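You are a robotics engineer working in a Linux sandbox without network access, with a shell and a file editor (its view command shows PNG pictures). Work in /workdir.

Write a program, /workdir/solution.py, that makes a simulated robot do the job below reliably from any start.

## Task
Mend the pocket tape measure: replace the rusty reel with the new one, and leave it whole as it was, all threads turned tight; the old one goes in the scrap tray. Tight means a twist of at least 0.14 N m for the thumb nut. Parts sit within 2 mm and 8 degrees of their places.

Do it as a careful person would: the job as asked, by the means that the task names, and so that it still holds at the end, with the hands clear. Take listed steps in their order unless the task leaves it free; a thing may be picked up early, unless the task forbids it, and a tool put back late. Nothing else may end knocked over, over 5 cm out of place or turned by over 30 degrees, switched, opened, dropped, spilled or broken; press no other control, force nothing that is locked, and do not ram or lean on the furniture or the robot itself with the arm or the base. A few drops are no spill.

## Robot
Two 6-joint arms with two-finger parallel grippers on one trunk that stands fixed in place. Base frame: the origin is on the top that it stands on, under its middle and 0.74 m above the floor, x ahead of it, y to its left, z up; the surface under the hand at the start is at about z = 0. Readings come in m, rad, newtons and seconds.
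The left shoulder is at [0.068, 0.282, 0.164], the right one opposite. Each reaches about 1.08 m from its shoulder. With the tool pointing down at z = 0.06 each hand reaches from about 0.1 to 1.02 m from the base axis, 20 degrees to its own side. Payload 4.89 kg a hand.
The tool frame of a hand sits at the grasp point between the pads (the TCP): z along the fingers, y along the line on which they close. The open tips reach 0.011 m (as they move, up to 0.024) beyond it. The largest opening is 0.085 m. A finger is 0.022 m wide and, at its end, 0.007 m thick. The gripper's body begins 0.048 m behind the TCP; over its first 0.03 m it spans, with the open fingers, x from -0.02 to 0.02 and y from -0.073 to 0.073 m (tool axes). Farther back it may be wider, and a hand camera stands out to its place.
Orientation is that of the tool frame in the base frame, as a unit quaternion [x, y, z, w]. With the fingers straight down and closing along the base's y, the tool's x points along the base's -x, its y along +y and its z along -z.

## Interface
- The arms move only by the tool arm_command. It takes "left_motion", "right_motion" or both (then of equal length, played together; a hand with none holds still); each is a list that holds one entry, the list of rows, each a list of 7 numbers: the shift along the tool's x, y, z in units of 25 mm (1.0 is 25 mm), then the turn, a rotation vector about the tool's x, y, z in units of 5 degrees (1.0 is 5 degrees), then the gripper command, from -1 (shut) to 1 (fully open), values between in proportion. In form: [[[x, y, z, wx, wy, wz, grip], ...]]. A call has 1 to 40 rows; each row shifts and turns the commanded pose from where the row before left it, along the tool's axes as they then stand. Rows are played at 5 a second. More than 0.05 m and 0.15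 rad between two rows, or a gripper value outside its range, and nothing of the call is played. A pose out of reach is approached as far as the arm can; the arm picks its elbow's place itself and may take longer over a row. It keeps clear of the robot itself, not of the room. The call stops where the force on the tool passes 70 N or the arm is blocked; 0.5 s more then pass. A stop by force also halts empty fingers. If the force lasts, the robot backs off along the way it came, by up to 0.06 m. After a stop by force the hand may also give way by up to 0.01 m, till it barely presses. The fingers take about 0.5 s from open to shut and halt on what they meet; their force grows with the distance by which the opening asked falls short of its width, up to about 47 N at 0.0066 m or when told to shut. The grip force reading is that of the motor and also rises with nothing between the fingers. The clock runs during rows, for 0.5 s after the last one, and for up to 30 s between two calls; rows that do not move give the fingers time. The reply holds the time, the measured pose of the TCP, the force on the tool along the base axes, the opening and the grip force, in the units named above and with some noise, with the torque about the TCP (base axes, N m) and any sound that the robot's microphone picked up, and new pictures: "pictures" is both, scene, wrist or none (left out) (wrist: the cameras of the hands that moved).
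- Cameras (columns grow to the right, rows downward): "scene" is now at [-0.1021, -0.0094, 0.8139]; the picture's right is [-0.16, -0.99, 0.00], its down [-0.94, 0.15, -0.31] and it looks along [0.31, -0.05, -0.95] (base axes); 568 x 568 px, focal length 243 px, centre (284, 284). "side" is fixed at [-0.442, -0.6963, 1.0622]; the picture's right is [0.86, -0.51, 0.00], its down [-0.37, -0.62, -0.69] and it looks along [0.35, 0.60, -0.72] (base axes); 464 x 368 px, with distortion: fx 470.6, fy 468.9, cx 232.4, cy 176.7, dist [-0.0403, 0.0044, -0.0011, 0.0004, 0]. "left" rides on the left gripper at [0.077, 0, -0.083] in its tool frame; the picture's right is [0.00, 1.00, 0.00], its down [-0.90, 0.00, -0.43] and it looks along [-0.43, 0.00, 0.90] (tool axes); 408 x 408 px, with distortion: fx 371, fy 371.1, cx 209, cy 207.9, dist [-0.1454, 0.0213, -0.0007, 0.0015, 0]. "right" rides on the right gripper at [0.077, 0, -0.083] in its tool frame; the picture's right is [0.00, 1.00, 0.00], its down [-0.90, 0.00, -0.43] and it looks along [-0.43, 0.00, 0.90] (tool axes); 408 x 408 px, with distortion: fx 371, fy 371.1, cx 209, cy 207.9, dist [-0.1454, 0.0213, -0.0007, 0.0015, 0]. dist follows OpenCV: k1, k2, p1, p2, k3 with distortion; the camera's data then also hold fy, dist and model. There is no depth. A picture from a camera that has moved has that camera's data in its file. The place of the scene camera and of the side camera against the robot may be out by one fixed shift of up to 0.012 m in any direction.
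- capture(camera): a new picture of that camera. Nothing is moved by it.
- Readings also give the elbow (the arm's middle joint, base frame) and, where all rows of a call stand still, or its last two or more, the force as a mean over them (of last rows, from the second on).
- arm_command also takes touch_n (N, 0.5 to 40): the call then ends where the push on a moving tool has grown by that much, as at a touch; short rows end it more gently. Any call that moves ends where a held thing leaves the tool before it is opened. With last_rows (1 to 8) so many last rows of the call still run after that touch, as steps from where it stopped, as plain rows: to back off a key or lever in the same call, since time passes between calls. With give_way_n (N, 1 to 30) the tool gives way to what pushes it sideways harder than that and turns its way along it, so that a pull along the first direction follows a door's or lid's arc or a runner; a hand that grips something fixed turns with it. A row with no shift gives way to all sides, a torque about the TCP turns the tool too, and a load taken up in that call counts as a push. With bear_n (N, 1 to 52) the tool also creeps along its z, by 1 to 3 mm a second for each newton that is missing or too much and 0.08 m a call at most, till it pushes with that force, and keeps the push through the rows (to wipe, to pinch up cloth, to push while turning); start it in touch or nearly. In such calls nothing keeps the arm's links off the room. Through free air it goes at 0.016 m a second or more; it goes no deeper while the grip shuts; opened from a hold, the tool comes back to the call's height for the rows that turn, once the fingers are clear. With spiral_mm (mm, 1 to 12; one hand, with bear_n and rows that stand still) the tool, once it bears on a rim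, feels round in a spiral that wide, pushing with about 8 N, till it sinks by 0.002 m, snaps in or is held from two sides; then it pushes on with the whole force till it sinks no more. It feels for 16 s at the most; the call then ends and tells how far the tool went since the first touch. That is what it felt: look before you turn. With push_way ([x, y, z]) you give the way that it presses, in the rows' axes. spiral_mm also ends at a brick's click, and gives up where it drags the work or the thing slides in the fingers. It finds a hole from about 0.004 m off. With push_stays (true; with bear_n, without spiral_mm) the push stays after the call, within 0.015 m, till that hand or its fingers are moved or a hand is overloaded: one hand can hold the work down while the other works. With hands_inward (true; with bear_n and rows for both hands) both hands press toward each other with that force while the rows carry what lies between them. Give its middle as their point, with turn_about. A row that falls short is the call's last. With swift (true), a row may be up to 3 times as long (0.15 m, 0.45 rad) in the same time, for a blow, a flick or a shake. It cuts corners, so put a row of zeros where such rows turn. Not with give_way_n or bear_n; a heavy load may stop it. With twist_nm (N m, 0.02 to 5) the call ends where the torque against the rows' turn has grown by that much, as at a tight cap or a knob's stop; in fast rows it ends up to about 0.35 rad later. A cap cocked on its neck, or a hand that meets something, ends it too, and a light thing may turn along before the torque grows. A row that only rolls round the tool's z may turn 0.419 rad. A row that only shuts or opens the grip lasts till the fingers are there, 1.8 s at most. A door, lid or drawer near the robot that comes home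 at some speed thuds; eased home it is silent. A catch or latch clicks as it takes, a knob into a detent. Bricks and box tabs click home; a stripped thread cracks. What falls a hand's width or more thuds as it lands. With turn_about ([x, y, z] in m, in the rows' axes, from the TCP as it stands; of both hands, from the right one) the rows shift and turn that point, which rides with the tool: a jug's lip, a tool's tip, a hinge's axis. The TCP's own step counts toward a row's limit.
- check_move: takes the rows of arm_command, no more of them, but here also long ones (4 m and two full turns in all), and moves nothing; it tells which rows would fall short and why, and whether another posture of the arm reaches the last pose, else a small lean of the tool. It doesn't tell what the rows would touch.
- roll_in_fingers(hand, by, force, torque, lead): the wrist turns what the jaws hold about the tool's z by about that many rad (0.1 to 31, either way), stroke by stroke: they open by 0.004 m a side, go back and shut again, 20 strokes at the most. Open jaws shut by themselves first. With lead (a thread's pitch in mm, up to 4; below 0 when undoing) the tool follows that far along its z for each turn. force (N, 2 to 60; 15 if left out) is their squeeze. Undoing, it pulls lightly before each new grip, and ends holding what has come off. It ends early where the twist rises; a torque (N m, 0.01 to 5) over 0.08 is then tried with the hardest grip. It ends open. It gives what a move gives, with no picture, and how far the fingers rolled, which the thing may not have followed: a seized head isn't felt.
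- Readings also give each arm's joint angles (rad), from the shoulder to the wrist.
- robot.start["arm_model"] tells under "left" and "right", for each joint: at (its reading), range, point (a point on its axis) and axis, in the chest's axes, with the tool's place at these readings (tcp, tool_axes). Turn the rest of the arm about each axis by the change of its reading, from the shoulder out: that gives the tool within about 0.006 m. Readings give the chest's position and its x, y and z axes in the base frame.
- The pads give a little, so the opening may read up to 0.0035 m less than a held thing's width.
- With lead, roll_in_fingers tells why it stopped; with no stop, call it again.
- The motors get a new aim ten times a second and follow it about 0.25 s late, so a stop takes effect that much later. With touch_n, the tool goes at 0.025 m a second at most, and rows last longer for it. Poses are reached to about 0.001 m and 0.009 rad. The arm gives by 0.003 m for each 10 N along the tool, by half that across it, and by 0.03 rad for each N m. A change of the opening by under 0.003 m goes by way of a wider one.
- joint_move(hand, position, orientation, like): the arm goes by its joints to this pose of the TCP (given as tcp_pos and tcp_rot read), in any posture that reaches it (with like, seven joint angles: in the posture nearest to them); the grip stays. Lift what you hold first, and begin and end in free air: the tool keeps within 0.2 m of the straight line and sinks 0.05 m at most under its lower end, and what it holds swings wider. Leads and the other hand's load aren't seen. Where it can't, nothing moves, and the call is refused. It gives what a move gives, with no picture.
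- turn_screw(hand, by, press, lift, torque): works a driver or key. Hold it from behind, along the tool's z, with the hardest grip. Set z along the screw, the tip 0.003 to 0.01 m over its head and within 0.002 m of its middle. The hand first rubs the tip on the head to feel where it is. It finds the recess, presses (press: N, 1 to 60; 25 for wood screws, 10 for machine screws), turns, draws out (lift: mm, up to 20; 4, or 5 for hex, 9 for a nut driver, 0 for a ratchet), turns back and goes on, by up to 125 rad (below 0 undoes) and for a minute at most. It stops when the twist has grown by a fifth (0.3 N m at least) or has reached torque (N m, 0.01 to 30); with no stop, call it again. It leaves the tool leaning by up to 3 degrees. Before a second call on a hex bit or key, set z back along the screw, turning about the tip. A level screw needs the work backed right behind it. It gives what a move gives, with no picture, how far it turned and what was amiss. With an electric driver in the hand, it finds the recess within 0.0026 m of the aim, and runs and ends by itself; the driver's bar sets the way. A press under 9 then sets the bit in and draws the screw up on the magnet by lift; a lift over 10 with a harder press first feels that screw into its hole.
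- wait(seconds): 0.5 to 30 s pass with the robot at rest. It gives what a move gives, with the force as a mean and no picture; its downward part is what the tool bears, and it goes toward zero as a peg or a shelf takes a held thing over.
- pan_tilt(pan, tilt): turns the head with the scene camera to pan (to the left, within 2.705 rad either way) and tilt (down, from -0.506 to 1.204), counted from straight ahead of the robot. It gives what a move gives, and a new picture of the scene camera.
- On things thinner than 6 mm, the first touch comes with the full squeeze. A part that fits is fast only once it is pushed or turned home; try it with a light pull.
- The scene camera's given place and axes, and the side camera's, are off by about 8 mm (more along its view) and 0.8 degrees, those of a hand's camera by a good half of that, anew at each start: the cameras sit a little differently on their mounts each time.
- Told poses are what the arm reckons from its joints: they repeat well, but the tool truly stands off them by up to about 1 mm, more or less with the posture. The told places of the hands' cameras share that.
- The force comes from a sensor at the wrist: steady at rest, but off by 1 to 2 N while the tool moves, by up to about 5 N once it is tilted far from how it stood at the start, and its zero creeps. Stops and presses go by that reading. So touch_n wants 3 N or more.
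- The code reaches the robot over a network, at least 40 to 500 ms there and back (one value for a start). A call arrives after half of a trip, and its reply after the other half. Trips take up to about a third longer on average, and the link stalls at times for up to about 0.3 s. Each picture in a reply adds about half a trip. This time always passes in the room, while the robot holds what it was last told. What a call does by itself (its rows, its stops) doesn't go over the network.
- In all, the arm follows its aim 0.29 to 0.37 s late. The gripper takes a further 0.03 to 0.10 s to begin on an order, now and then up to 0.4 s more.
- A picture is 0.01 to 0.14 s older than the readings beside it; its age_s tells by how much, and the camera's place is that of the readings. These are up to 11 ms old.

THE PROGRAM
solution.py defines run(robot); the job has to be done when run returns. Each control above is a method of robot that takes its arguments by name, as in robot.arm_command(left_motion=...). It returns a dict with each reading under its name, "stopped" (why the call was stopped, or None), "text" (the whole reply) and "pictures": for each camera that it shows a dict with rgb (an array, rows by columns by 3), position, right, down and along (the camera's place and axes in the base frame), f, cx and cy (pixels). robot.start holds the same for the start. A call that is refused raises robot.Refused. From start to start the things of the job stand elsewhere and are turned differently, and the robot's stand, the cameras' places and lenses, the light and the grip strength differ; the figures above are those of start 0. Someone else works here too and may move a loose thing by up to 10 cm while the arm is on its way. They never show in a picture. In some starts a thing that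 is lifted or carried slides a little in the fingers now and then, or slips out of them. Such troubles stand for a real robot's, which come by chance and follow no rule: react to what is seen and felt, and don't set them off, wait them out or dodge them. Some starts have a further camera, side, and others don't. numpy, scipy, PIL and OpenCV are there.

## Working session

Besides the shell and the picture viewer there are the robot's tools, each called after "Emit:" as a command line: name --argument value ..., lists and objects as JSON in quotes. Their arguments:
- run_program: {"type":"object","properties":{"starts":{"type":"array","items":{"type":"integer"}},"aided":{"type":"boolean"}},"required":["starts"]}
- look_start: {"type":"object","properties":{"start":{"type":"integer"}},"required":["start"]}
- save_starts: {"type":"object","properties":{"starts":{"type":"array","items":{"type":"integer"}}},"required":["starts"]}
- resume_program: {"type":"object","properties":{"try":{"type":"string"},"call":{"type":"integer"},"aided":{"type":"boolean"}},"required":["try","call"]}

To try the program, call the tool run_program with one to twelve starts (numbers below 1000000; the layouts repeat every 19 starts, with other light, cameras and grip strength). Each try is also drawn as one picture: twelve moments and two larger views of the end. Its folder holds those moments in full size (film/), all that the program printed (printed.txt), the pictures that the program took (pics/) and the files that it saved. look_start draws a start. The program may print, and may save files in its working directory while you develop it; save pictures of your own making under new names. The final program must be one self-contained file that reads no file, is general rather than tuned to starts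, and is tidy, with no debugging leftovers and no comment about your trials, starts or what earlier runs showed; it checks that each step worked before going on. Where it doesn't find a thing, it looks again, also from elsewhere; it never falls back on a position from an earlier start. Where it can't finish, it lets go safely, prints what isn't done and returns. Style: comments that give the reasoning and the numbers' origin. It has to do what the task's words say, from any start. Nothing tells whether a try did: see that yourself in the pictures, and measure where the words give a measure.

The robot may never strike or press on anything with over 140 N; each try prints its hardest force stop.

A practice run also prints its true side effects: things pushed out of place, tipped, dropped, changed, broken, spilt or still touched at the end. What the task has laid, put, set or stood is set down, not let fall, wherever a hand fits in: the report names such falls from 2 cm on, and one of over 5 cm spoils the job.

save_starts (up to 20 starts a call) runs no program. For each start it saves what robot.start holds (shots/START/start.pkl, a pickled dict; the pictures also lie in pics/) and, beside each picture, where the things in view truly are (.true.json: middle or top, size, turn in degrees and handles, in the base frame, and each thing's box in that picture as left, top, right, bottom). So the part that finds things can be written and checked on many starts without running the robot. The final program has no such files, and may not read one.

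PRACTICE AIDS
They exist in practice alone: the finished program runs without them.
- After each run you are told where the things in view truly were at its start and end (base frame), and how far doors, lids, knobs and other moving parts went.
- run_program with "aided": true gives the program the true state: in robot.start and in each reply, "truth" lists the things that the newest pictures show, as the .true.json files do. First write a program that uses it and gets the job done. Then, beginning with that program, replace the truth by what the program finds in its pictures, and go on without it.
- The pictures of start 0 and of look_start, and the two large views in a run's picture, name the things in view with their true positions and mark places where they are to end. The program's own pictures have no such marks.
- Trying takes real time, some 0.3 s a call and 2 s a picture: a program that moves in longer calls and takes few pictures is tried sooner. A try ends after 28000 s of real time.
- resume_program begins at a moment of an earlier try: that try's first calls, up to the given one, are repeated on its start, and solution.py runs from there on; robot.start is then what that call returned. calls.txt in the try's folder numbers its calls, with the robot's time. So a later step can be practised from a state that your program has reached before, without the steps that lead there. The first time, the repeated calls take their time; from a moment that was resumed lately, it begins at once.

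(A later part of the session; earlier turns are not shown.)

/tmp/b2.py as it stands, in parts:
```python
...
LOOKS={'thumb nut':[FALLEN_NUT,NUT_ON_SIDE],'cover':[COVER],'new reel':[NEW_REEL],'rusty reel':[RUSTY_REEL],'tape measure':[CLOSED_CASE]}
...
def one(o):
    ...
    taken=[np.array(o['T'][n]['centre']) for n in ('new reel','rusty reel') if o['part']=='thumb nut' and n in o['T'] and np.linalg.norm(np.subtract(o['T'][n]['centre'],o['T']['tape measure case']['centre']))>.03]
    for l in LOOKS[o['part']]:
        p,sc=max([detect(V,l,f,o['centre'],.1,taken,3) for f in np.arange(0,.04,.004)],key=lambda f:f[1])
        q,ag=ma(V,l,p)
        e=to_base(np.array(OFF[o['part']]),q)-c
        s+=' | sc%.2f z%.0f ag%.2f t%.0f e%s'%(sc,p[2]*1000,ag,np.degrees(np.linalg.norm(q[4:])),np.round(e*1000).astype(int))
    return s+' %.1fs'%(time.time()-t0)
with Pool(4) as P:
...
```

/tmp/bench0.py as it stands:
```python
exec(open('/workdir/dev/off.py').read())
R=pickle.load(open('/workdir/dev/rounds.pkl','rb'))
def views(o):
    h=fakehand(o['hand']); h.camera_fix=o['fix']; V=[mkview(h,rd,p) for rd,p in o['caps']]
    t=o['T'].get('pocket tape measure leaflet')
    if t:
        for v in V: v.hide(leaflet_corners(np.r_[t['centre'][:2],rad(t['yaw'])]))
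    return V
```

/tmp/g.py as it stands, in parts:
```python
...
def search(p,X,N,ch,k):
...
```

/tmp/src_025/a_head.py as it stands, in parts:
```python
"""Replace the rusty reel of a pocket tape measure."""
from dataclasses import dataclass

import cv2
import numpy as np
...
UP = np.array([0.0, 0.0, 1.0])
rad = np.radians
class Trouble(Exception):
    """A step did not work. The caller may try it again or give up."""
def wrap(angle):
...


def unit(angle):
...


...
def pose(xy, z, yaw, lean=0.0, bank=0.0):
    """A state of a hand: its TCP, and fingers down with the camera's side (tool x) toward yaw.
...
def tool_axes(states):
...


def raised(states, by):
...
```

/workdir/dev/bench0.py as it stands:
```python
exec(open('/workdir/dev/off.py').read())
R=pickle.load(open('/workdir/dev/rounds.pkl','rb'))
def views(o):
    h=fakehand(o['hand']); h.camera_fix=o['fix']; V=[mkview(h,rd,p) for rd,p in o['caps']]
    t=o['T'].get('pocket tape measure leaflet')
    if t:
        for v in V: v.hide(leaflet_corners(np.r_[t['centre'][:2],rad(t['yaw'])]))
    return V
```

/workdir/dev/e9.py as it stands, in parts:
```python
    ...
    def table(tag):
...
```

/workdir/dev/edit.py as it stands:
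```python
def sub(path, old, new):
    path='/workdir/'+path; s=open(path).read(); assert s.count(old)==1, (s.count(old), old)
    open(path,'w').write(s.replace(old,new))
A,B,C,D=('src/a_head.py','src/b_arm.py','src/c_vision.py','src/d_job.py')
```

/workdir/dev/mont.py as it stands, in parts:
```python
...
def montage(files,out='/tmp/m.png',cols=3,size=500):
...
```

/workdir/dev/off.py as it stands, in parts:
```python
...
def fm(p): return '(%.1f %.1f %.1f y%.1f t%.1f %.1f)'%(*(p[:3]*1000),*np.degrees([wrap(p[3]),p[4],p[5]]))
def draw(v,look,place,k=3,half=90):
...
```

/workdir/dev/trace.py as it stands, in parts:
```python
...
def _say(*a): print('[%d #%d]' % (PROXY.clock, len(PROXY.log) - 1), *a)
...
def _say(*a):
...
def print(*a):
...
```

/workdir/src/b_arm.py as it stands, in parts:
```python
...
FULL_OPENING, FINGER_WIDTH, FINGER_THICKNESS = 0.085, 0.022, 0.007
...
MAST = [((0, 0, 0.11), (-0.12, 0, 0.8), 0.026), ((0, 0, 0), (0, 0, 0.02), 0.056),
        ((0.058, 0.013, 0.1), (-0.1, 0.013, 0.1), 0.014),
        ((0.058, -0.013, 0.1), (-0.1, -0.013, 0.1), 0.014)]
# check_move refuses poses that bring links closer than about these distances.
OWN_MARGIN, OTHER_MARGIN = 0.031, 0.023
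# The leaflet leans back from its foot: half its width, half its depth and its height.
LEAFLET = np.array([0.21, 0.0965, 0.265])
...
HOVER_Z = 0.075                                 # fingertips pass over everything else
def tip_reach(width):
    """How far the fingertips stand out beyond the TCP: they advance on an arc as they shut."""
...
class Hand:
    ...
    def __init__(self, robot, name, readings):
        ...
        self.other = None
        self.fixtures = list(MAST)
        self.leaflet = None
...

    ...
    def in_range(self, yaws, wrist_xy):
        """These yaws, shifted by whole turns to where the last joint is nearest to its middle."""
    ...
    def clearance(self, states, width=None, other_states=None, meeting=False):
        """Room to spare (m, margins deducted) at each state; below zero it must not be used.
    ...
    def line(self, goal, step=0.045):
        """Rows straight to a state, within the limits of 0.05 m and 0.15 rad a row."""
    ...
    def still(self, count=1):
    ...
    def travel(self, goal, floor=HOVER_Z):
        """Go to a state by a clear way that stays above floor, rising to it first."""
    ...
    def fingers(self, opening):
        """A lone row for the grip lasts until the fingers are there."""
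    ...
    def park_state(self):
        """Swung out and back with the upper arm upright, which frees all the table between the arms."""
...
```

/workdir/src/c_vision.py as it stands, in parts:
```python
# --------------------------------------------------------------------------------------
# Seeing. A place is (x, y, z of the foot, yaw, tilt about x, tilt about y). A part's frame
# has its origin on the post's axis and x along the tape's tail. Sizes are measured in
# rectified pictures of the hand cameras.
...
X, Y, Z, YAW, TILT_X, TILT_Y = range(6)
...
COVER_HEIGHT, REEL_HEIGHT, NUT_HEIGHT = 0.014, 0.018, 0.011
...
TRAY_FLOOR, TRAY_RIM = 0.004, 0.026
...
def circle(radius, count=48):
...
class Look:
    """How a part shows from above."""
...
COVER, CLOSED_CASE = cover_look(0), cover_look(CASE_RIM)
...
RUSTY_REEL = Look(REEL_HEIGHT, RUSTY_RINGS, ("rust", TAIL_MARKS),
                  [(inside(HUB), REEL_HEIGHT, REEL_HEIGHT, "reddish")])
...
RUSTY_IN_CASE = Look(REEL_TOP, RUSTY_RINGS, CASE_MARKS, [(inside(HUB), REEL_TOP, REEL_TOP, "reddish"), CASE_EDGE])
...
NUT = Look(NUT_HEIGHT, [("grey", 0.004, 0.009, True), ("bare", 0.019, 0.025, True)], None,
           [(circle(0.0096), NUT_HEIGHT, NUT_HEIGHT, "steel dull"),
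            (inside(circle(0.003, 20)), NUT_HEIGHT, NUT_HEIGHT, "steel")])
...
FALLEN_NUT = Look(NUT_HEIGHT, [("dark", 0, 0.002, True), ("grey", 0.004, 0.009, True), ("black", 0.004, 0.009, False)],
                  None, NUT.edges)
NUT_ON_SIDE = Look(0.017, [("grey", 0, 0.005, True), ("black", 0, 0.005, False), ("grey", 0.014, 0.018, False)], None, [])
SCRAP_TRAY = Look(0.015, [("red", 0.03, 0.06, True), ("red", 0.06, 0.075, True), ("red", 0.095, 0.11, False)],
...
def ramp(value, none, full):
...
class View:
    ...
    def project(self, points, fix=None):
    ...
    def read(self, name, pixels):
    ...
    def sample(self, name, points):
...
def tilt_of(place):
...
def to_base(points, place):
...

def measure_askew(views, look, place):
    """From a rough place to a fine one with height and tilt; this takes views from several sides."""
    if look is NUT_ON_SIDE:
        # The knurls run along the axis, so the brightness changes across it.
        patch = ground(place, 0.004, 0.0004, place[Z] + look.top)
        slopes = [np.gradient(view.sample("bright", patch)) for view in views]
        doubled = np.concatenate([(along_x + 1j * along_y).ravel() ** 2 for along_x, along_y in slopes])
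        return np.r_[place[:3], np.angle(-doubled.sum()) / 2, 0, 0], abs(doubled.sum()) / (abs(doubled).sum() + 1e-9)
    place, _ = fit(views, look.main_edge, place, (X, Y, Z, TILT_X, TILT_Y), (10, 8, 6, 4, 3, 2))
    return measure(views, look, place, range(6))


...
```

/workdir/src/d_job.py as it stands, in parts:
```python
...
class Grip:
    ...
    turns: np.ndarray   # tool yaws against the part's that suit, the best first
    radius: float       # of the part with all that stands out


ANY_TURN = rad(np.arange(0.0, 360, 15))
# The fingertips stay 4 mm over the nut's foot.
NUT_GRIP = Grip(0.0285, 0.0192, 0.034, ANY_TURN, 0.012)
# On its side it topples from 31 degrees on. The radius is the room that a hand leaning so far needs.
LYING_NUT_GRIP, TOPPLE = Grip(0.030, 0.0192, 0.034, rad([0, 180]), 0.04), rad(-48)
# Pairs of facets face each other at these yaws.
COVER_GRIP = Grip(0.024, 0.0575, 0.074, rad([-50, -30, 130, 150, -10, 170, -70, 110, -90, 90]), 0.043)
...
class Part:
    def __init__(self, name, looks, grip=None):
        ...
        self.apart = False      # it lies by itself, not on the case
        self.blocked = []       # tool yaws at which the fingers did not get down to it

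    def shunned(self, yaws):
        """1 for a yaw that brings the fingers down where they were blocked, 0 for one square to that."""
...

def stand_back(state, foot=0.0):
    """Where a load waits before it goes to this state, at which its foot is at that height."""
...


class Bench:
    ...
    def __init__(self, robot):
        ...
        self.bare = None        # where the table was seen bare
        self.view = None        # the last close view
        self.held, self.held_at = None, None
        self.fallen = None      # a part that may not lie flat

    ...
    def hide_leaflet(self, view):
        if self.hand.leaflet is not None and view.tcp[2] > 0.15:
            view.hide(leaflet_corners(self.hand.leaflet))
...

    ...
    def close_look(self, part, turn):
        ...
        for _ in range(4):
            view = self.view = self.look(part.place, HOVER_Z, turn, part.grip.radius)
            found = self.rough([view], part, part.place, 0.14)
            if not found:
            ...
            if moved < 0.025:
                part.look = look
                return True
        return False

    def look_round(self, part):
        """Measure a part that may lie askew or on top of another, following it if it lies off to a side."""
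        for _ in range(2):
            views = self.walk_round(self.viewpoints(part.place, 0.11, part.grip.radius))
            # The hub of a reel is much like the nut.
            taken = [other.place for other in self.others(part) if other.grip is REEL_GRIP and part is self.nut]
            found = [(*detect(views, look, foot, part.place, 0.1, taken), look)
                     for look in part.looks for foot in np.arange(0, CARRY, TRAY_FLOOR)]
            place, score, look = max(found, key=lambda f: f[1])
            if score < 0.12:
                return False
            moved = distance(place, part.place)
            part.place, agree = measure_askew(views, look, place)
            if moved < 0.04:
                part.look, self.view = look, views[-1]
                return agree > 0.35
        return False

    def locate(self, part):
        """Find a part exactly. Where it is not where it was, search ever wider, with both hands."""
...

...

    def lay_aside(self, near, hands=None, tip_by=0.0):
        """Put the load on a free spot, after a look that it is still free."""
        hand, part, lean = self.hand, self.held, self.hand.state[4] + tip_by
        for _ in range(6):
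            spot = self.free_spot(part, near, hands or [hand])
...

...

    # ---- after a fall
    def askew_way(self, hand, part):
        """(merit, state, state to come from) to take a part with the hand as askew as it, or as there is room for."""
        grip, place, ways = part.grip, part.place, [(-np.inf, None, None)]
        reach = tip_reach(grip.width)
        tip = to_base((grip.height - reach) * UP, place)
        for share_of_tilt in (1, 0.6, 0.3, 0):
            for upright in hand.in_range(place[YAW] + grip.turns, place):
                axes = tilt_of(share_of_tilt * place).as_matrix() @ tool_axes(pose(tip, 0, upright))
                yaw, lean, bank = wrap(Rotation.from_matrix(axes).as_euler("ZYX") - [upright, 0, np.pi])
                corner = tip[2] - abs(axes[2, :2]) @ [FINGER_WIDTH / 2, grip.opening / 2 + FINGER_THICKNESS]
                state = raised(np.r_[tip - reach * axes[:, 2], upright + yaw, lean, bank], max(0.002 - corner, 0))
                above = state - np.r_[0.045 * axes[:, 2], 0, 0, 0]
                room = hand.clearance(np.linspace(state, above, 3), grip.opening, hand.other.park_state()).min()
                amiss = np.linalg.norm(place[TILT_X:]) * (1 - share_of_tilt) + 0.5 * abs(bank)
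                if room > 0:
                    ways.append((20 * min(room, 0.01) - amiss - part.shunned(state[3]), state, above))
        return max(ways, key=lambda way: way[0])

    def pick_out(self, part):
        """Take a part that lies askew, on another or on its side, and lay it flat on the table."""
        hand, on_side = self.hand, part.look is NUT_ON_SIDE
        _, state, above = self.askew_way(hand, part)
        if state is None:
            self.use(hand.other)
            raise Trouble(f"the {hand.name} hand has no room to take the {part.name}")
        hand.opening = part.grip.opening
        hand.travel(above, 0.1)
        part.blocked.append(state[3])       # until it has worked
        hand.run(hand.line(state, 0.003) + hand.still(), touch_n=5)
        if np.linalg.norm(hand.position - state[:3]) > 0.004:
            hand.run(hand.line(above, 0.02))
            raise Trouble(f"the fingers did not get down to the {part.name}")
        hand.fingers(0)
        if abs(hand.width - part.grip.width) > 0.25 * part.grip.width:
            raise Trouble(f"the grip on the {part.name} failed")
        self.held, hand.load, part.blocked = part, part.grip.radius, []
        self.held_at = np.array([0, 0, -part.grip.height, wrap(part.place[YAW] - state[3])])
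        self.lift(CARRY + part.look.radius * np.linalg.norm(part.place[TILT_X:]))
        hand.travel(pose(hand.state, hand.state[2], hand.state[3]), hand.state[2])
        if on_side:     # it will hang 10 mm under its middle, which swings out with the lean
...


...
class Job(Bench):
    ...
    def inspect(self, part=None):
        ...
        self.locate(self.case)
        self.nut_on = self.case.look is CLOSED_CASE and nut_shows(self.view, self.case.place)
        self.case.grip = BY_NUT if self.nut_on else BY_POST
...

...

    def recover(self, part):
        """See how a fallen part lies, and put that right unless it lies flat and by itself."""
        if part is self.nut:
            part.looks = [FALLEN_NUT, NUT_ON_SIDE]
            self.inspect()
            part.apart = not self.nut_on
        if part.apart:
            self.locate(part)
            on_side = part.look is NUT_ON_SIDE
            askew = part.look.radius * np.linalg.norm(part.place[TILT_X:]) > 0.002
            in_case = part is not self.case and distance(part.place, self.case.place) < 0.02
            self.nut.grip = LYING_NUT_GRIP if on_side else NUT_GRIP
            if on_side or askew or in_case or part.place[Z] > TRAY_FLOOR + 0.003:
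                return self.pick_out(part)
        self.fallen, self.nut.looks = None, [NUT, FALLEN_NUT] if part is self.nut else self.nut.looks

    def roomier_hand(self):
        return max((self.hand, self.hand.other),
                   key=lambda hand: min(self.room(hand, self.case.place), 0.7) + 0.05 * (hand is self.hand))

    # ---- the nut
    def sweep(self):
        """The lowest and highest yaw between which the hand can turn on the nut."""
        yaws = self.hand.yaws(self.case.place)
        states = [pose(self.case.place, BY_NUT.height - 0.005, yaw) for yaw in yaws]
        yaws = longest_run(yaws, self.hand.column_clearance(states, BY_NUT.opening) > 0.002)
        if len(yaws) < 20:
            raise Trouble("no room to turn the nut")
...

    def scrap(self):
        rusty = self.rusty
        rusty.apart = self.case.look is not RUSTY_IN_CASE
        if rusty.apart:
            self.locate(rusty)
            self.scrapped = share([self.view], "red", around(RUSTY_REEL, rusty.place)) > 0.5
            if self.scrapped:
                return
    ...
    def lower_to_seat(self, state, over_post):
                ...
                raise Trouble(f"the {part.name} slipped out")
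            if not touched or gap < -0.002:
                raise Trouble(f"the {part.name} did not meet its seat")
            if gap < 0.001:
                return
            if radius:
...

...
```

```bash
cd /workdir && python3 - <<'E'
exec(open('/workdir/dev/edit.py').read())
sub(C,'''def measure_askew(views, look, place):
    """From a rough place to a fine one with height and tilt; this takes views from several sides."""
    if look is NUT_ON_SIDE:
        # The knurls run along the axis, so the brightness changes across it.
        patch = ground(place, 0.004, 0.0004, place[Z] + look.top)
        slopes = [np.gradient(view.sample("bright", patch)) for view in views]
        doubled = np.concatenate([(along_x + 1j * along_y).ravel() ** 2 for along_x, along_y in slopes])
        return np.r_[place[:3], np.angle(-doubled.sum()) / 2, 0, 0], abs(doubled.sum()) / (abs(doubled).sum() + 1e-9)
    place, _ = fit(views, look.main_edge, place, (X, Y, Z, TILT_X, TILT_Y), (10, 8, 6, 4, 3, 2))
    return measure(views, look, place, range(6))
''','''def find_askew(views, look, centre, taken):
    """A part that may lie at any height and tilt, in views from several sides, and how sure that is (0 to 1)."""
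    found = [detect(views, look, foot, centre, 0.1, taken, len(views) - 1) for foot in np.arange(0, 0.04, 0.004)]
    rough, score = max(found, key=lambda f: f[1])
    if look is NUT_ON_SIDE:
        # The knurls run along the axis, so the brightness changes across it and nowhere else.
        patch = ground(rough, 0.004, 0.0004, rough[Z] + look.top)
        slopes = [np.gradient(view.sample("bright", patch)) for view in views]
        doubled = np.concatenate([(along_x + 1j * along_y).ravel() ** 2 for along_x, along_y in slopes])
        rough[YAW] = np.angle(-doubled.sum()) / 2
        return rough, ramp(score, 0.4, 0.7) * abs(doubled.sum()) / (abs(doubled).sum() + 1e-9)
    # A fit only finds a tilt that is near the one it begins with, and a tilt blurs the height.
    best = (rough, 0.0)
    for rise in (0, 0.008, -0.008):
        for tilt in np.r_[[[0, 0]], 0.45 * circle(1, 6)[0][:, :2]]:
            if best[1] < 0.7 and score > 0.12:
                place = np.r_[rough[:4], tilt]
                place[:3] += rough[:3] + (look.top + rise) * UP - to_base(look.top * UP, place)
                best = max(best, fit(views, look.main_edge if look.marks else look, place, (X, Y, Z, TILT_X, TILT_Y),
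                                     (10, 8, 6, 4, 3, 2)), key=lambda f: f[1])
    return measure(views, look, best[0], range(6)) if best[1] else best
''')
E
python3 - <<'E'
s=open('/tmp/b2.py').read()
a=s.index("        p,sc=max"); b=s.index("        e=to_base")
s=s[:a]+"        q,ag=find_askew(V,l,o['centre'],taken)\n"+s[b:]
s=s.replace("' | sc%.2f z%.0f ag%.2f t%.0f e%s'%(sc,p[2]*1000,ag,","' | ag%.2f t%.0f e%s'%(ag,").replace('Pool(4)','Pool(2)')
s=s.replace("    return s+' %.1fs'","""        best=max(best,(ag,np.linalg.norm(e),np.degrees(np.linalg.norm(q[4:])),l is NUT_ON_SIDE))
    tt=o['t']['tilt']%180
    good=best[0]>.6 and best[1]<.005 and (abs(best[2]-tt)<6 or best[3] and tt==90)
    if good or d>.1 and best[0]<.45: return ''
    return s+' %.1fs'""").replace("    for l in LOOKS[o","    best=(0,1,0,0)\n    for l in LOOKS[o")
open('/workdir/dev/bench_round.py','w').write(s)
E
OMP_NUM_THREADS=1 python3 dev/bench_round.py
```

```text
start26 396 thumb d116 z35 t29 | ag0.50 t46 e[-34 114 -34] | ag0.00 t0 e[-33 106 -30] 5.0s
start30 561 thumb d131 z6 t180 | ag0.87 t9 e[0 0 0] | ag0.16 t0 e[  1 -11  -1] 1.5s
start34 153 cover d13 z20 t29 | ag0.19 t7 e[ 7  2 -7] 5.3s
start34 163 cover d19 z20 t29 | ag0.20 t16 e[  8   5 -10] 5.3s
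```

```bash
cd /workdir && cat > /tmp/b3.py <<'E'
exec(open('/workdir/dev/bench0.py').read())
ims=[]
for o in R:
    if o['run'].endswith('start34') and o['n'] in (135,153):
        V=views(o); q,ag=find_askew(V,COVER,o['centre'],[]); print(fm(q),ag)
        if o['n']==135: q0=q
        print([ (fm(p),round(s,2)) for p,s in [detect(V,COVER,f,o['centre'],.1,[],3) for f in (0,.008,.016,.024)]])
        print('from truth',[(fm(p),a) for p,a in [fit(V,COVER.main_edge,q0,(X,Y,Z,TILT_X,TILT_Y),r) for r in ((10,8,6,4,3,2),(3,2))]])
        ims+=[draw(v,COVER,q) for v in V]
montage(ims,cols=4,size=400)
E
python3 /tmp/b3.py
```

```text
(213.0 108.8 14.0 y-98.4 t-9.2 -28.0) 0.9825754165649414
[('(209.1 109.2 0.0 y0.0 t0.0 0.0)', 0.48), ('(212.6 111.0 8.0 y0.0 t0.0 0.0)', 0.45), ('(211.0 108.1 16.0 y0.0 t0.0 0.0)', 0.41), ('(204.2 107.9 24.0 y0.0 t0.0 0.0)', 0.29)]
from truth [('(213.0 108.8 14.0 y-98.4 t-9.2 -27.9)', 1.0), ('(213.0 108.8 14.0 y-98.4 t-9.2 -27.9)', 1.0)]
(216.2 112.3 6.4 y-106.3 t6.5 0.9) 0.18636414408683777
[('(210.5 105.3 0.0 y0.0 t0.0 0.0)', 0.36), ('(214.3 108.3 8.0 y0.0 t0.0 0.0)', 0.43), ('(206.5 110.4 16.0 y0.0 t0.0 0.0)', 0.42), ('(203.2 108.9 24.0 y0.0 t0.0 0.0)', 0.32)]
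from truth [('(212.7 108.8 13.7 y-98.4 t-9.2 -27.7)', 1.0), ('(212.7 108.8 13.7 y-98.4 t-9.2 -27.7)', 1.0)]
```

View /tmp/m.png

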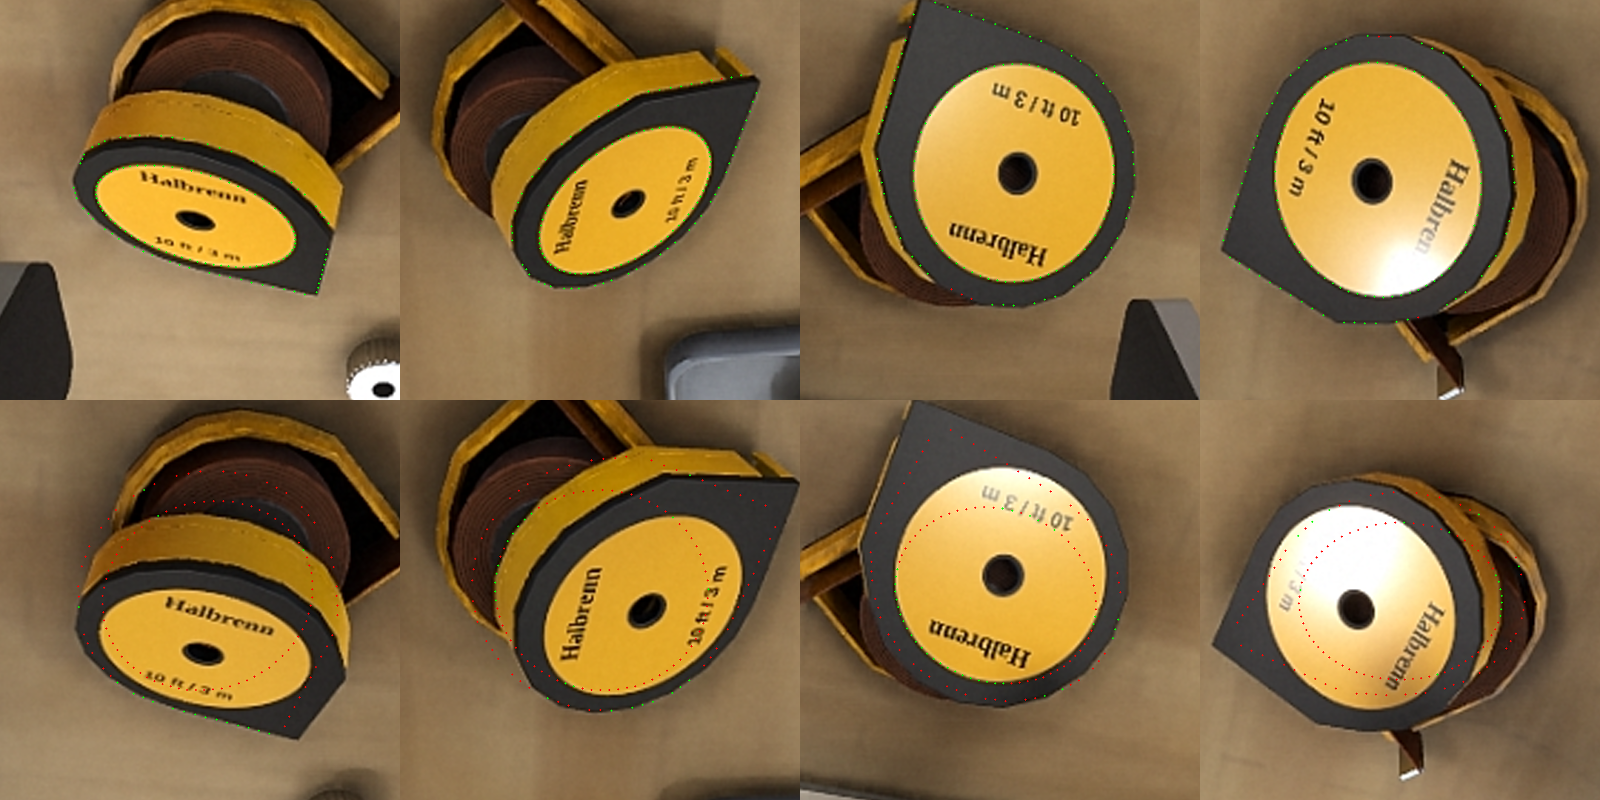

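```bash
cd /workdir && python3 - <<'E'
exec(open('/workdir/dev/edit.py').read())
sub(C,'''    rough, score = max(found, key=lambda f: f[1])
    if look is NUT_ON_SIDE:''','''    found.sort(key=lambda f: -f[1])
    rough, score = found[0]
    if look is NUT_ON_SIDE:''')
sub(C,'''    for rise in (0, 0.008, -0.008):
''','''    for rough, score in found[:5]:
''')
sub(C,'''rough[:3] + (look.top + rise) * UP - to_base''','''rough[:3] + look.top * UP - to_base''')
E
OMP_NUM_THREADS=1 python3 dev/bench_round.py; python3 dev/calls.py 026_start19 245 262 rusty scrap | cut -c1-170
```

```text
start26 396 thumb d116 z35 t29 | ag0.50 t46 e[-34 114 -34] | ag0.00 t0 e[-33 106 -30] 8.3s
start26 429 thumb d158 z35 t29 | ag0.47 t77 e[-37 124  65] | ag0.00 t0 e[-42 122   6] 7.6s
start30 561 thumb d131 z6 t180 | ag0.87 t9 e[0 0 0] | ag0.16 t0 e[  1 -11  -1] 1.5s
#245 0.0 cap l 0 {'camera': 'left'}
      rusty reel [  66. -146.   18.] [-3. 40.] y116.0 t20
      scrap tray [  -7. -218.   13.] [ 0. 26.] y-73.0 t0
#246 450.2 arm l 25 {} p[  56.9 -173.9   83. ] y58.6 t[ 8.6 16.1] F[-0.2 -0.6  0.6] M[80. 20. 40.] w62.0 None
      rusty reel [  66. -146.   18.] [-3. 40.] y116.0 t20
      scrap tray [  -7. -218.   13.] [ 0. 26.] y-73.0 t0
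#247 454.2 arm l 17 {'touch_n': 5} p[  63.3 -162.7   44.4] y58.7 t[ 8.5 16.2] F[-0.5 -1.2  1.6] M[160.  80.  70.] w62.4 stopped in row 17 (left hand): the force on the to
      rusty reel [  66. -146.   18.] [-3. 40.] y116.0 t20
      scrap tray [  -7. -218.   13.] [ 0. 26.] y-73.0 t0
#248 455.6 arm l 3 {} p[  56.6 -174.8   82.8] y58.7 t[ 8.6 16.1] F[ 0.4 -0.2  0.2] M[40. 80. 50.] w62.0 None
      rusty reel [  66. -146.   18.] [-3. 40.] y116.0 t20
      scrap tray [  -7. -218.   13.] [ 0. 26.] y-73.0 t0
#249 458.9 arm l 13 {} p[  83.4 -162.8  110.2] y-31.3 t[-0.1  0. ] F[ 0.  -0.6 -0.4] M[ 70.   0. -20.] w74.0 None
      rusty reel [  66. -146.   18.] [-3. 40.] y116.0 t20
      scrap tray [  -7. -218.   13.] [ 0. 26.] y-73.0 t0
#250 0.0 cap l 0 {'camera': 'left'}
      rusty reel [  66. -146.   18.] [-3. 40.] y116.0 t20
      scrap tray [  -7. -218.   13.] [ 0. 26.] y-73.0 t0
#251 462.3 arm l 13 {} p[  77.6 -136.8  110.3] y58.8 t[ 0.2 -0. ] F[-0.3 -0.9  0.2] M[110. -40. -10.] w74.0 None
      rusty reel [  66. -146.   18.] [-3. 40.] y116.0 t20
      scrap tray [  -7. -218.   13.] [ 0. 26.] y-73.0 t0
#252 0.0 cap l 0 {'camera': 'left'}
      rusty reel [  66. -146.   18.] [-3. 40.] y116.0 t20
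      scrap tray [  -7. -218.   13.] [ 0. 26.] y-73.0 t0
#253 465.6 arm l 12 {} p[  55.7 -140.4  110.1] y138.7 t[0.3 0.1] F[ 0.4 -0.7  0.1] M[100.  70.   0.] w74.0 None
      rusty reel [  66. -146.   18.] [-3. 40.] y116.0 t20
      scrap tray [  -7. -218.   13.] [ 0. 26.] y-73.0 t0
#254 0.0 cap l 0 {'camera': 'left'}
      rusty reel [  66. -146.   18.] [-3. 40.] y116.0 t20
      scrap tray [  -7. -218.   13.] [ 0. 26.] y-73.0 t0
#255 468.9 arm l 13 {} p[  56.9 -164.3  110.4] y-131.0 t[-0.2  0.1] F[0.1 0.2 0.3] M[-40.  10.   0.] w74.0 None
      rusty reel [  66. -146.   18.] [-3. 40.] y116.0 t20
      scrap tray [  -7. -218.   13.] [ 0. 26.] y-73.0 t0
#256 0.0 cap l 0 {'camera': 'left'}
      rusty reel [  66. -146.   18.] [-3. 40.] y116.0 t20
      scrap tray [  -7. -218.   13.] [ 0. 26.] y-73.0 t0
#257 474.4 arm l 16 {} p[  57.4 -173.7   83. ] y119.7 t[ 8.6 15.8] F[-0.1 -0.1  1. ] M[ 0. 40. 20.] w62.0 None
      rusty reel [  66. -146.   18.] [-3. 40.] y116.0 t20
      scrap tray [  -7. -218.   13.] [ 0. 26.] y-73.0 t0
#258 478.6 arm l 17 {'touch_n': 5} p[  64.3 -161.5   40.5] y119.8 t[ 8.5 15.9] F[-0.1 -0.4  0.5] M[60. 10. 30.] w62.0 None
      rusty reel [  66. -146.   18.] [-3. 40.] y116.0 t20
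      scrap tray [  -7. -218.   13.] [ 0. 26.] y-73.0 t0
#259 484.3 arm l 1 {} p[  63.5 -162.    42.7] y119.8 t[ 8.4 15.7] F[-1.  -1.6  7. ] M[-70. 170.  70.] w47.2 None
      rusty reel [  70. -153.   17.] [-2. 36.] y134.0 t19
      scrap tray [   8. -225.   14.] [ 0. 28.] y-61.0 t1
#260 486.4 arm l 7 {} p[  63.8 -161.5   80.2] y119.9 t[ 8.8 16.2] F[-0.2 -0.8 -2.3] M[210. -80.  30.] w46.8 None
      rusty reel [  70. -153.   55.] [36. 74.] y134.0 t20
      scrap tray [   8. -221.   36.] [ 5. 66.] y-63.0 t15
#261 487.9 arm l 4 {} p[  63.7 -161.5   80.2] y119.9 t[0.2 0.3] F[ 0.  -0.4 -1.4] M[150. -60. -10.] w46.8 None
      rusty reel [  66. -160.   53.] [42. 64.] y135.0 t3
      scrap tray [   5. -232.   63.] [39. 87.] y-61.0 t10
#262 493.2 arm l 21 {} p[-51.5  97.   74. ] y164.9 t[-0.1 -0.1] F[0.3 0.  0.1] M[-10.  40.   0.] w0.0 None
      rusty reel [-558.  328. -618.] [-632. -603.] y56.0 t169
      scrap tray [ 85. 123.  28.] [ 3. 54.] y94.0 t9
```

```bash
cd /workdir && python3 - <<'E'
import pickle,glob,re,numpy as np
# widths in successful pick_outs of batch 026
for run in sorted(glob.glob('runs/026_*')):
    log=pickle.load(open(run+'/log.pkl','rb')); out=[]; last=''
    for l in open(run+'/trace.txt'):
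        m=re.search(r'round (thumb nut|cover|rusty|new|tape)',l)
        if m: last=m.group(1)[:5]
        m=re.search(r'#(\d+)\] askew way \(',l)
        if m:
            for n,kw,rep in log[int(m.group(1))+1:int(m.group(1))+6]:
                for h in ('left','right'):
                    r=kw.get(h+'_motion')
                    if r and len(r[0])==1 and r[0][0][6]==-1: out.append('%s %.1f F%.0f'%(last,rep[h+'_width']*1000,rep[h+'_wrist_force'][2]))
    print(run[-7:],out)
E
```

```text
start19 ['rusty 47.2 F7']
start22 ['cover 59.7 F0', 'thumb 19.6 F-0']
start23 ['cover 57.1 F1', 'new 45.1 F0', 'new 45.6 F2', 'cover 59.5 F-0']
start26 ['new 45.2 F4', 'cover 59.5 F0', 'cover 58.8 F3']
start28 ['cover 60.4 F1', 'cover 59.6 F-0', 'thumb 18.4 F3', 'thumb 18.4 F1']
start30 ['cover 57.1 F0', 'cover 59.7 F3']
start31 ['new 44.8 F0', 'new 45.1 F-0', 'cover 59.2 F1', 'thumb 19.6 F1']
start32 ['thumb 20.1 F0', 'thumb 20.1 F0']
start33 ['cover 57.1 F1', 'cover 57.1 F1', 'thumb 18.4 F1']
start34 []
start35 ['new 46.2 F0', 'new 45.9 F2']
start36 ['cover 59.5 F1', 'thumb 19.5 F0', 'thumb 18.4 F0']
```

```bash
cd /workdir && python3 - <<'E'
exec(open('/workdir/dev/edit.py').read())
# --- keep-out
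sub(B,'''# check_move refuses poses that bring links closer than about these distances.
OWN_MARGIN, OTHER_MARGIN = 0.031, 0.023
''','''# check_move refuses poses that bring links closer than about these distances, or into this capsule.
OWN_MARGIN, OTHER_MARGIN = 0.031, 0.023
BEHIND_MAST = ((-0.047, 0, 0.28), (-0.155, 0, 0.8), 0.048)
''')
sub(B,'self.fixtures = list(MAST)','self.fixtures = MAST + [BEHIND_MAST]')
# --- grips
sub(D,'''    radius: float       # of the part with all that stands out

''','''    radius: float       # of the part with all that stands out
    lean: float = 0.0   # of the hand against the part's axis

''')
sub(D,'''# On its side it topples from 31 degrees on. The radius is the room that a hand leaning so far needs.
LYING_NUT_GRIP, TOPPLE = Grip(0.030, 0.0192, 0.034, rad([0, 180]), 0.04), rad(-48)
''','''# The nut topples off its side from 30 degrees on, and off its face from 60. The hand can lean 48 degrees
# away from its camera and 28 toward it; the radius is the room that it then needs.
TOPPLE = rad(-48)
LYING_NUT_GRIP = Grip(0.030, 0.0192, 0.034, rad([0, 180, 90, 270]), 0.04)
UPTURNED_NUT_GRIP = Grip(0.0285, 0.0192, 0.034, ANY_TURN, 0.04, rad(28))
''')
sub(D,'''        self.blocked = []       # tool yaws at which the fingers did not get down to it
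''','''        self.blocked = []       # tool yaws at which the fingers did not get down to it
        self.facing = None      # where its top looks, if it was laid on its side
''')
sub(D,'''        self.view = None        # the last close view
''','''        self.views = []         # the last ones from close by
''')
sub(D,'view.tcp[2] > 0.15','view.tcp[2] > 0.1')
sub(D,'''            view = self.view = self.look(part.place, HOVER_Z, turn, part.grip.radius)
''','''            view = self.look(part.place, HOVER_Z, turn, part.grip.radius)
''')
sub(D,'''                part.look = look
                return True
''','''                part.look, self.views = look, [view]
                return True
''')
s=open(D).read()
a=s.index('    def look_round(self, part):'); b=s.index('    def locate(self, part):')
s=s[:a]+'''    def look_round(self, part):
        """Measure a part that may lie askew or on top of another, following it if it lies off to a side."""
        # The hub of a reel is much like the nut, and the case shows the parts that are in it.
        taken = [other.place for other in self.others(part)
                 if part is self.case or part is self.nut and other.grip is REEL_GRIP]
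        for _ in range(2):
            self.views = self.walk_round(self.viewpoints(part.place, 0.11, part.grip.radius))
            place, sure, look = max([(*find_askew(self.views, look, part.place, taken), look) for look in part.looks],
                                    key=lambda f: f[1])
            if sure < 0.53:
                return False
            moved, part.place, part.look = distance(place, part.place), place, look
            if moved < 0.04:
                return True
        return False

'''+s[b:]
a=s.index('    # ---- after a fall'); b=s.index('\n\n# ------',a)
s=s[:a]+'''    # ---- after a fall
    def seen_free(self, points):
        """The share of these points through which some view shows the bare table."""
        return np.max([view.sample("bare", points) for view in self.views], 0).mean()

    def askew_way(self, part):
        """The best state to take a part with the hand as askew as it is, or as there is room for, or None."""
        hand, grip, place, best = self.hand, part.grip, part.place, (-np.inf, None)
        reach, outer = tip_reach(grip.width), grip.opening / 2 + FINGER_THICKNESS
        path = np.array([[x, y, reach] for x in np.linspace(-0.5, 0.5, 8) * FINGER_WIDTH
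                         for y in np.linspace(grip.width / 2 + 0.004, outer, 5)])
        for follow, upright, aside in product((1, 0.6, 0.3, 0), hand.in_range(place[YAW] + grip.turns, place),
                                              (0, -0.004, 0.004)):
            axes = tilt_of(follow * place).as_matrix() @ tool_axes(pose((0, 0), 0, upright, grip.lean))
            yaw, lean, bank = wrap(Rotation.from_matrix(axes).as_euler("ZYX") - [upright, 0, np.pi])
            tip = to_base((grip.height - reach) * UP, place) + aside * unit(upright)
            corner = tip[2] - abs(axes[2, :2]) @ [FINGER_WIDTH / 2, outer]
            state = raised(np.r_[tip - reach * axes[:, 2], upright + yaw, lean, bank], max(0.002 - corner, 0))
            room = hand.clearance([state, backed_off(state)], grip.opening, hand.other.park_state()).min()
            free = sum(ramp(self.seen_free(state[:3] + path * [1, side, 1] @ axes.T), 0.7, 1) for side in (1, -1))
            amiss = np.linalg.norm(place[TILT_X:]) * (1 - follow) + 0.5 * abs(bank) + 15 * abs(aside)
            if part.look is NUT_ON_SIDE:    # held by its faces it can only be moved, not toppled
                amiss += 0.2 * abs(np.sin(upright - place[YAW]))
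                amiss += part.facing is not None and np.cos(upright - part.facing) < 0.7
            merit = 20 * min(room, 0.01) + 0.3 * free - amiss - part.shunned(state[3])
            if room > 0 and merit > best[0]:
                best = (merit, state)
        return best[1]

    def pick_out(self, part, state):
        """Take a part out of an awkward place and lay it on the free table: flat, or the nut a quarter turn on."""
        hand, grip, on_side = self.hand, part.grip, part.look is NUT_ON_SIDE
        by_faces = on_side and abs(np.sin(state[3] - part.place[YAW])) > 0.7
        hand.opening = grip.opening
        hand.travel(backed_off(state), 0.1)
        part.blocked.append(state[3])       # until it has worked
        hand.run(hand.line(state, 0.003) + hand.still(), touch_n=5)
        if np.linalg.norm(hand.position - state[:3]) > 0.004:
            hand.run(hand.line(backed_off(state), 0.02))
            raise Trouble(f"the fingers did not get down to the {part.name}")
        hand.fingers(0)
        # A tray's rim that is caught along with the part adds 2.5 mm.
        if not -0.004 < hand.width - (NUT_HEIGHT if by_faces else grip.width) < 0.001 + 0.03 * grip.width:
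            raise Trouble(f"the grip on the {part.name} failed")
        self.held, hand.load, part.blocked, part.facing = part, grip.radius, [], None
        middle = to_base(part.look.top / 2 * UP, part.place)
        in_tool = hand.axes.T @ (middle - hand.position)
        self.held_at = np.array([0, 0, -grip.height, wrap(part.place[YAW] - state[3])])
        self.lift(CARRY + part.look.radius * np.linalg.norm(part.place[TILT_X:]))
        hand.travel(pose(hand.state, hand.state[2], hand.state[3]), hand.state[2])
        # Tipped, the nut's lowest corner is 10.5 mm under its middle.
        lean, under = (TOPPLE, 0.0105) if grip.lean or on_side and not by_faces else (0.0, part.look.top / 2)
        self.held_at[:3] = tool_axes(pose((0, 0), 0, 0, lean)) @ in_tool - under * UP
        self.lay_aside(part.place, lean=lean)
        if grip.lean:
            part.facing = hand.state[3]
'''+s[b:]
a=s.index('    def recover(self, part):'); b=s.index('    def roomier_hand')
s=s[:a]+'''    def recover(self, part):
        """See how a fallen part lies, and put that right unless it lies flat and free."""
        nut = self.nut
        if part is nut:
            nut.looks = [FALLEN_NUT, NUT_ON_SIDE]
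            self.inspect()
            # From one side a nut that lies beside the post may look like one that is on it.
            nut.apart = not (self.nut_on and nut_shows(self.look(self.case.place, turn=np.pi), self.case.place))
        if part.apart:
            self.locate(part)
            if part.look is NUT_ON_SIDE or part.grip is LYING_NUT_GRIP:
                nut.grip = LYING_NUT_GRIP if part.look is NUT_ON_SIDE else NUT_GRIP
            flat = (part.look.radius * np.linalg.norm(part.place[TILT_X:]) < 0.002 and part.place[Z] < TRAY_FLOOR + 0.003
                    and part.look is not NUT_ON_SIDE and not part.grip.lean)
            may_stay = (self.seen_free(around(part.look, part.place)) > 0.9 or part is self.case
                        or part is self.rusty and self.in_tray())
            state = None if flat and may_stay else self.askew_way(part)
            if state is not None:
                return self.pick_out(part, state)
            if not flat:
                self.use(self.hand.other)
                raise Trouble(f"no room to take the {part.name}")
        self.fallen = None
        if part is nut:
            nut.looks, nut.grip = [NUT, FALLEN_NUT], NUT_GRIP

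'''+s[b:]
a=s.index('    def scrap(self):'); b=s.index('        if rusty.apart:\n            put = self.fetch')
s=s[:a]+'''    def in_tray(self):
        """The middle of a reel in the tray lies within 57 mm of the tray's, that of one beside it beyond 87."""
        return self.tray.place is not None and distance(self.rusty.place, self.tray.place) < 0.07

    def scrap(self):
        rusty = self.rusty
        rusty.apart = self.case.look is not RUSTY_IN_CASE
        self.locate_tray()
        if rusty.apart:
            self.locate(rusty)
            self.scrapped = self.in_tray()
            if self.scrapped:
                return
'''+s[b:]
open(D,'w').write(s)
sub(D,'''        self.scrapped = share([self.view], "red", around(RUSTY_REEL, rusty.place)) > 0.5
''','''        self.scrapped = self.in_tray()
''')
sub(D,'nut_shows(self.view, self.case.place)','nut_shows(self.views[0], self.case.place)')
sub(D,'''    def lay_aside(self, near, hands=None, tip_by=0.0):
        """Put the load on a free spot, after a look that it is still free."""
        hand, part, lean = self.hand, self.held, self.hand.state[4] + tip_by
''','''    def lay_aside(self, near, hands=None, lean=None):
        """Put the load on a free spot, after a look that it is still free."""
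        hand, part, lean = self.hand, self.held, self.hand.state[4] if lean is None else lean
''')
sub(D,'''def stand_back(state, foot=0.0):''','''def backed_off(state):
    """Drawn back along the fingers, until they are clear of the part."""
    return np.r_[state[:3] - 0.045 * tool_axes(state)[:, 2], state[3:]]


def stand_back(state, foot=0.0):''')
sub(D,'''            if not touched or gap < -0.002:
''','''            if not touched or gap < -0.002:
                if part is self.nut:    # its faces look alike, but upside down it does not take the thread
                    self.fallen, part.grip = part, UPTURNED_NUT_GRIP
''')
sub(A,'from dataclasses import dataclass\n','from dataclasses import dataclass\nfrom itertools import product\n')
E
grep -n "self.view\b" src/*.py; grep -n "askew\|self.view\b" dev/trace.py
```

```text
57:_wrap(Bench, 'askew_way', lambda s, r, h, p: _say('askew way', None if r[1] is None else (r[1][:3] * 1000, np.degrees(r[1][3:])), '%.2f' % r[0]))
```

```bash
cd /workdir && python3 - <<'E'
exec(open('/workdir/dev/edit.py').read())
sub(D,'''            if part.look is NUT_ON_SIDE or part.grip is LYING_NUT_GRIP:
                nut.grip = LYING_NUT_GRIP if part.look is NUT_ON_SIDE else NUT_GRIP
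            flat = (part.look.radius * np.linalg.norm(part.place[TILT_X:]) < 0.002 and part.place[Z] < TRAY_FLOOR + 0.003
                    and part.look is not NUT_ON_SIDE and not part.grip.lean)
            may_stay = (self.seen_free(around(part.look, part.place)) > 0.9 or part is self.case
                        or part is self.rusty and self.in_tray())
            state = None if flat and may_stay else self.askew_way(part)
            if state is not None:
                return self.pick_out(part, state)
            if not flat:
                self.use(self.hand.other)
                raise Trouble(f"no room to take the {part.name}")
        self.fallen = None
''','''            look, place = part.look, part.place
            if look is NUT_ON_SIDE or part.grip is LYING_NUT_GRIP:
                nut.grip = LYING_NUT_GRIP if look is NUT_ON_SIDE else NUT_GRIP
            wrong_way_up = part.grip is LYING_NUT_GRIP or part.grip is UPTURNED_NUT_GRIP
            askew = look.radius * np.linalg.norm(place[TILT_X:]) > 0.002 or place[Z] > TRAY_FLOOR + 0.003
            may_stay = part is self.case or part is self.rusty and self.in_tray()
            if wrong_way_up or askew or not may_stay and self.seen_free(around(look, place)) < 0.85:
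                state = self.askew_way(part)
                if state is not None:
                    self.pick_out(part, state)
                elif wrong_way_up or askew:
                    self.use(self.hand.other)
                    raise Trouble(f"no room to take the {part.name}")
            if wrong_way_up:
                return      # the next look shows how it has come to lie
        self.fallen = None
''')
sub(C,'NUT_ON_SIDE = Look(0.017,','NUT_ON_SIDE = Look(0.019,')
sub('dev/trace.py','''lambda s, r, h, p: _say('askew way', None if r[1] is None else (r[1][:3] * 1000, np.degrees(r[1][3:])), '%.2f' % r[0]))''','''lambda s, r, p: _say('askew way', None if r is None else (r[:3] * 1000, np.degrees(r[3:])), 'free %.2f' % s.seen_free(around(p.look, p.place))))''')
E
OMP_NUM_THREADS=1 python3 dev/bench_round.py; cat dev/replay.py | head -40
```

```text
start26 396 thumb d116 z35 t29 | ag0.50 t46 e[-34 114 -34] | ag0.00 t0 e[-33 105 -30] 7.7s
start26 429 thumb d158 z35 t29 | ag0.47 t77 e[-37 124  65] | ag0.00 t0 e[-43 139   6] 7.5s
start30 561 thumb d131 z6 t180 | ag0.87 t9 e[0 0 0] | ag0.06 t0 e[  2 -12   0] 1.4s
"""Replay a recorded try through its own solution.py (or another file); stops after call `upto`."""
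import pickle,sys,os
class Stop(BaseException): pass
class Fake:
    class Refused(Exception): pass
    def __init__(s,run,upto):
        s.log=pickle.load(open(f'/workdir/runs/{run}/log.pkl','rb')); s.start=s.log[0][2]; s.i=0; s.upto=upto
    def __getattr__(s,name):
        def f(**kw):
            s.i+=1
            if s.i>s.upto or s.i>=len(s.log): raise Stop()
            assert s.log[s.i][0]==name,(s.i,name,s.log[s.i][0])
            return s.log[s.i][2]
        return f
def replay(run,upto,file=None,patch=None):
    g={'__name__':'sol'}; import types
    m=types.ModuleType('sol'); sys.modules['sol']=m; g=m.__dict__
    exec(compile(open(file or f'/workdir/runs/{run}/solution.py').read(),'sol','exec'),g)
    jobs=[]; init=g['Job'].__init__
    def i2(s,r): init(s,r); jobs.append(s)
    g['Job'].__init__=i2
    if patch: patch(g)
    g['PROXY']=g['Proxy'](Fake(run,upto))
    try: g['_run'](g['PROXY'])
    except Stop: pass
    return g,jobs[0]
```

```bash
cd /workdir && cat > /tmp/b4.py <<'E'
exec(open('/workdir/dev/bench0.py').read()); exec(open('/workdir/src/d_job.py').read())
st=pickle.load(open('/workdir/runs/026_start19/log.pkl','rb'))[0][2]
ims=[]
for o in R:
    if (o['run'][-2:],o['n']) not in (('19',245),('23',399),('26',388),('32',389),('33',311),('34',135),('31',171),('23',265)): continue
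    job=Job(types.SimpleNamespace(start=st)); h=job.hand=job.hands[o['hand']=='right']
    h.readings.update(o['caps'][-1][0]); h.aim,h.aim_axes=h.position,h.axes
    V=job.views=views(o); part={p.name:p for p in (job.nut,job.cover,job.rusty,job.new)}[o['part']]
    if part is job.nut: part.looks=[FALLEN_NUT,NUT_ON_SIDE]
    part.place,sure,part.look=max([(*find_askew(V,l,o['centre'],[]),l) for l in part.looks],key=lambda f:f[1])
    if part.look is NUT_ON_SIDE: part.grip=LYING_NUT_GRIP
    t0=time.time(); s=job.askew_way(part); print(o['run'],o['part'],fm(part.place),s[:3]*1000,np.degrees(s[3:]),'%.1fs'%(time.time()-t0),'free %.2f'%job.seen_free(around(part.look,part.place)))
    g=part.grip; ax=tool_axes(s)
    for v in (V[0],V[2]):
        im=cv2.resize(v.picture['rgb'][...,::-1],None,fx=2,fy=2)
        for side in (1,-1):
            P=np.array([[x,side*y,tip_reach(g.width)] for x,y in((-.011,g.opening/2),(.011,g.opening/2),(.011,g.opening/2+.007),(-.011,g.opening/2+.007))])
            cv2.polylines(im,[(v.project(s[:3]+P@ax.T)*2).astype(np.int32)],True,(0,255,0),2)
        c=(np.clip(v.project(part.place[:3]),130,278)*2).astype(int); ims.append(im[c[1]-260:c[1]+260,c[0]-260:c[0]+260])
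montage(ims,cols=4,size=380)
E
python3 /tmp/b4.py
```

```text
026_start19 rusty reel (68.7 -151.5 7.8 y123.9 t16.4 -8.6) [  63.7 -161.    39.8] [ 37.8 -17.    7.6] 0.4s free 0.69
026_start23 new reel (233.4 44.1 6.8 y-11.8 t-8.8 17.6) [243.6  49.2  38.6] [161.5 -14.2  13.7] 0.3s free 0.77
026_start23 thumb nut (183.4 -18.0 0.0 y-50.8 t0.0 0.0) [185.9 -21.1  30. ] [129.2   0.    0. ] 0.1s free 1.00
026_start26 thumb nut (29.8 107.4 28.8 y0.0 t23.0 -6.8) [ 26.5 108.6  56.9] [135.   0.   0.] 0.6s free 0.75
026_start31 new reel (142.5 74.8 9.9 y-43.3 t-28.1 -1.6) [141.6  90.7  39.7] [265.9 -27.9   3.5] 0.3s free 0.81
026_start32 thumb nut (-9.9 128.8 29.4 y0.0 t6.9 25.7) [ -1.4 126.5  54.8] [165.  -26.6  -0.1] 0.6s free 0.66
026_start33 thumb nut (219.9 170.6 0.0 y84.5 t0.0 0.0) [220.3 174.6  30. ] [84.5  0.   0. ] 0.1s free 0.81
026_start34 cover (213.0 108.8 14.0 y-98.4 t-9.2 -28.0) [201.8 112.5  34.9] [173.   29.    5.5] 0.3s free 0.73
```

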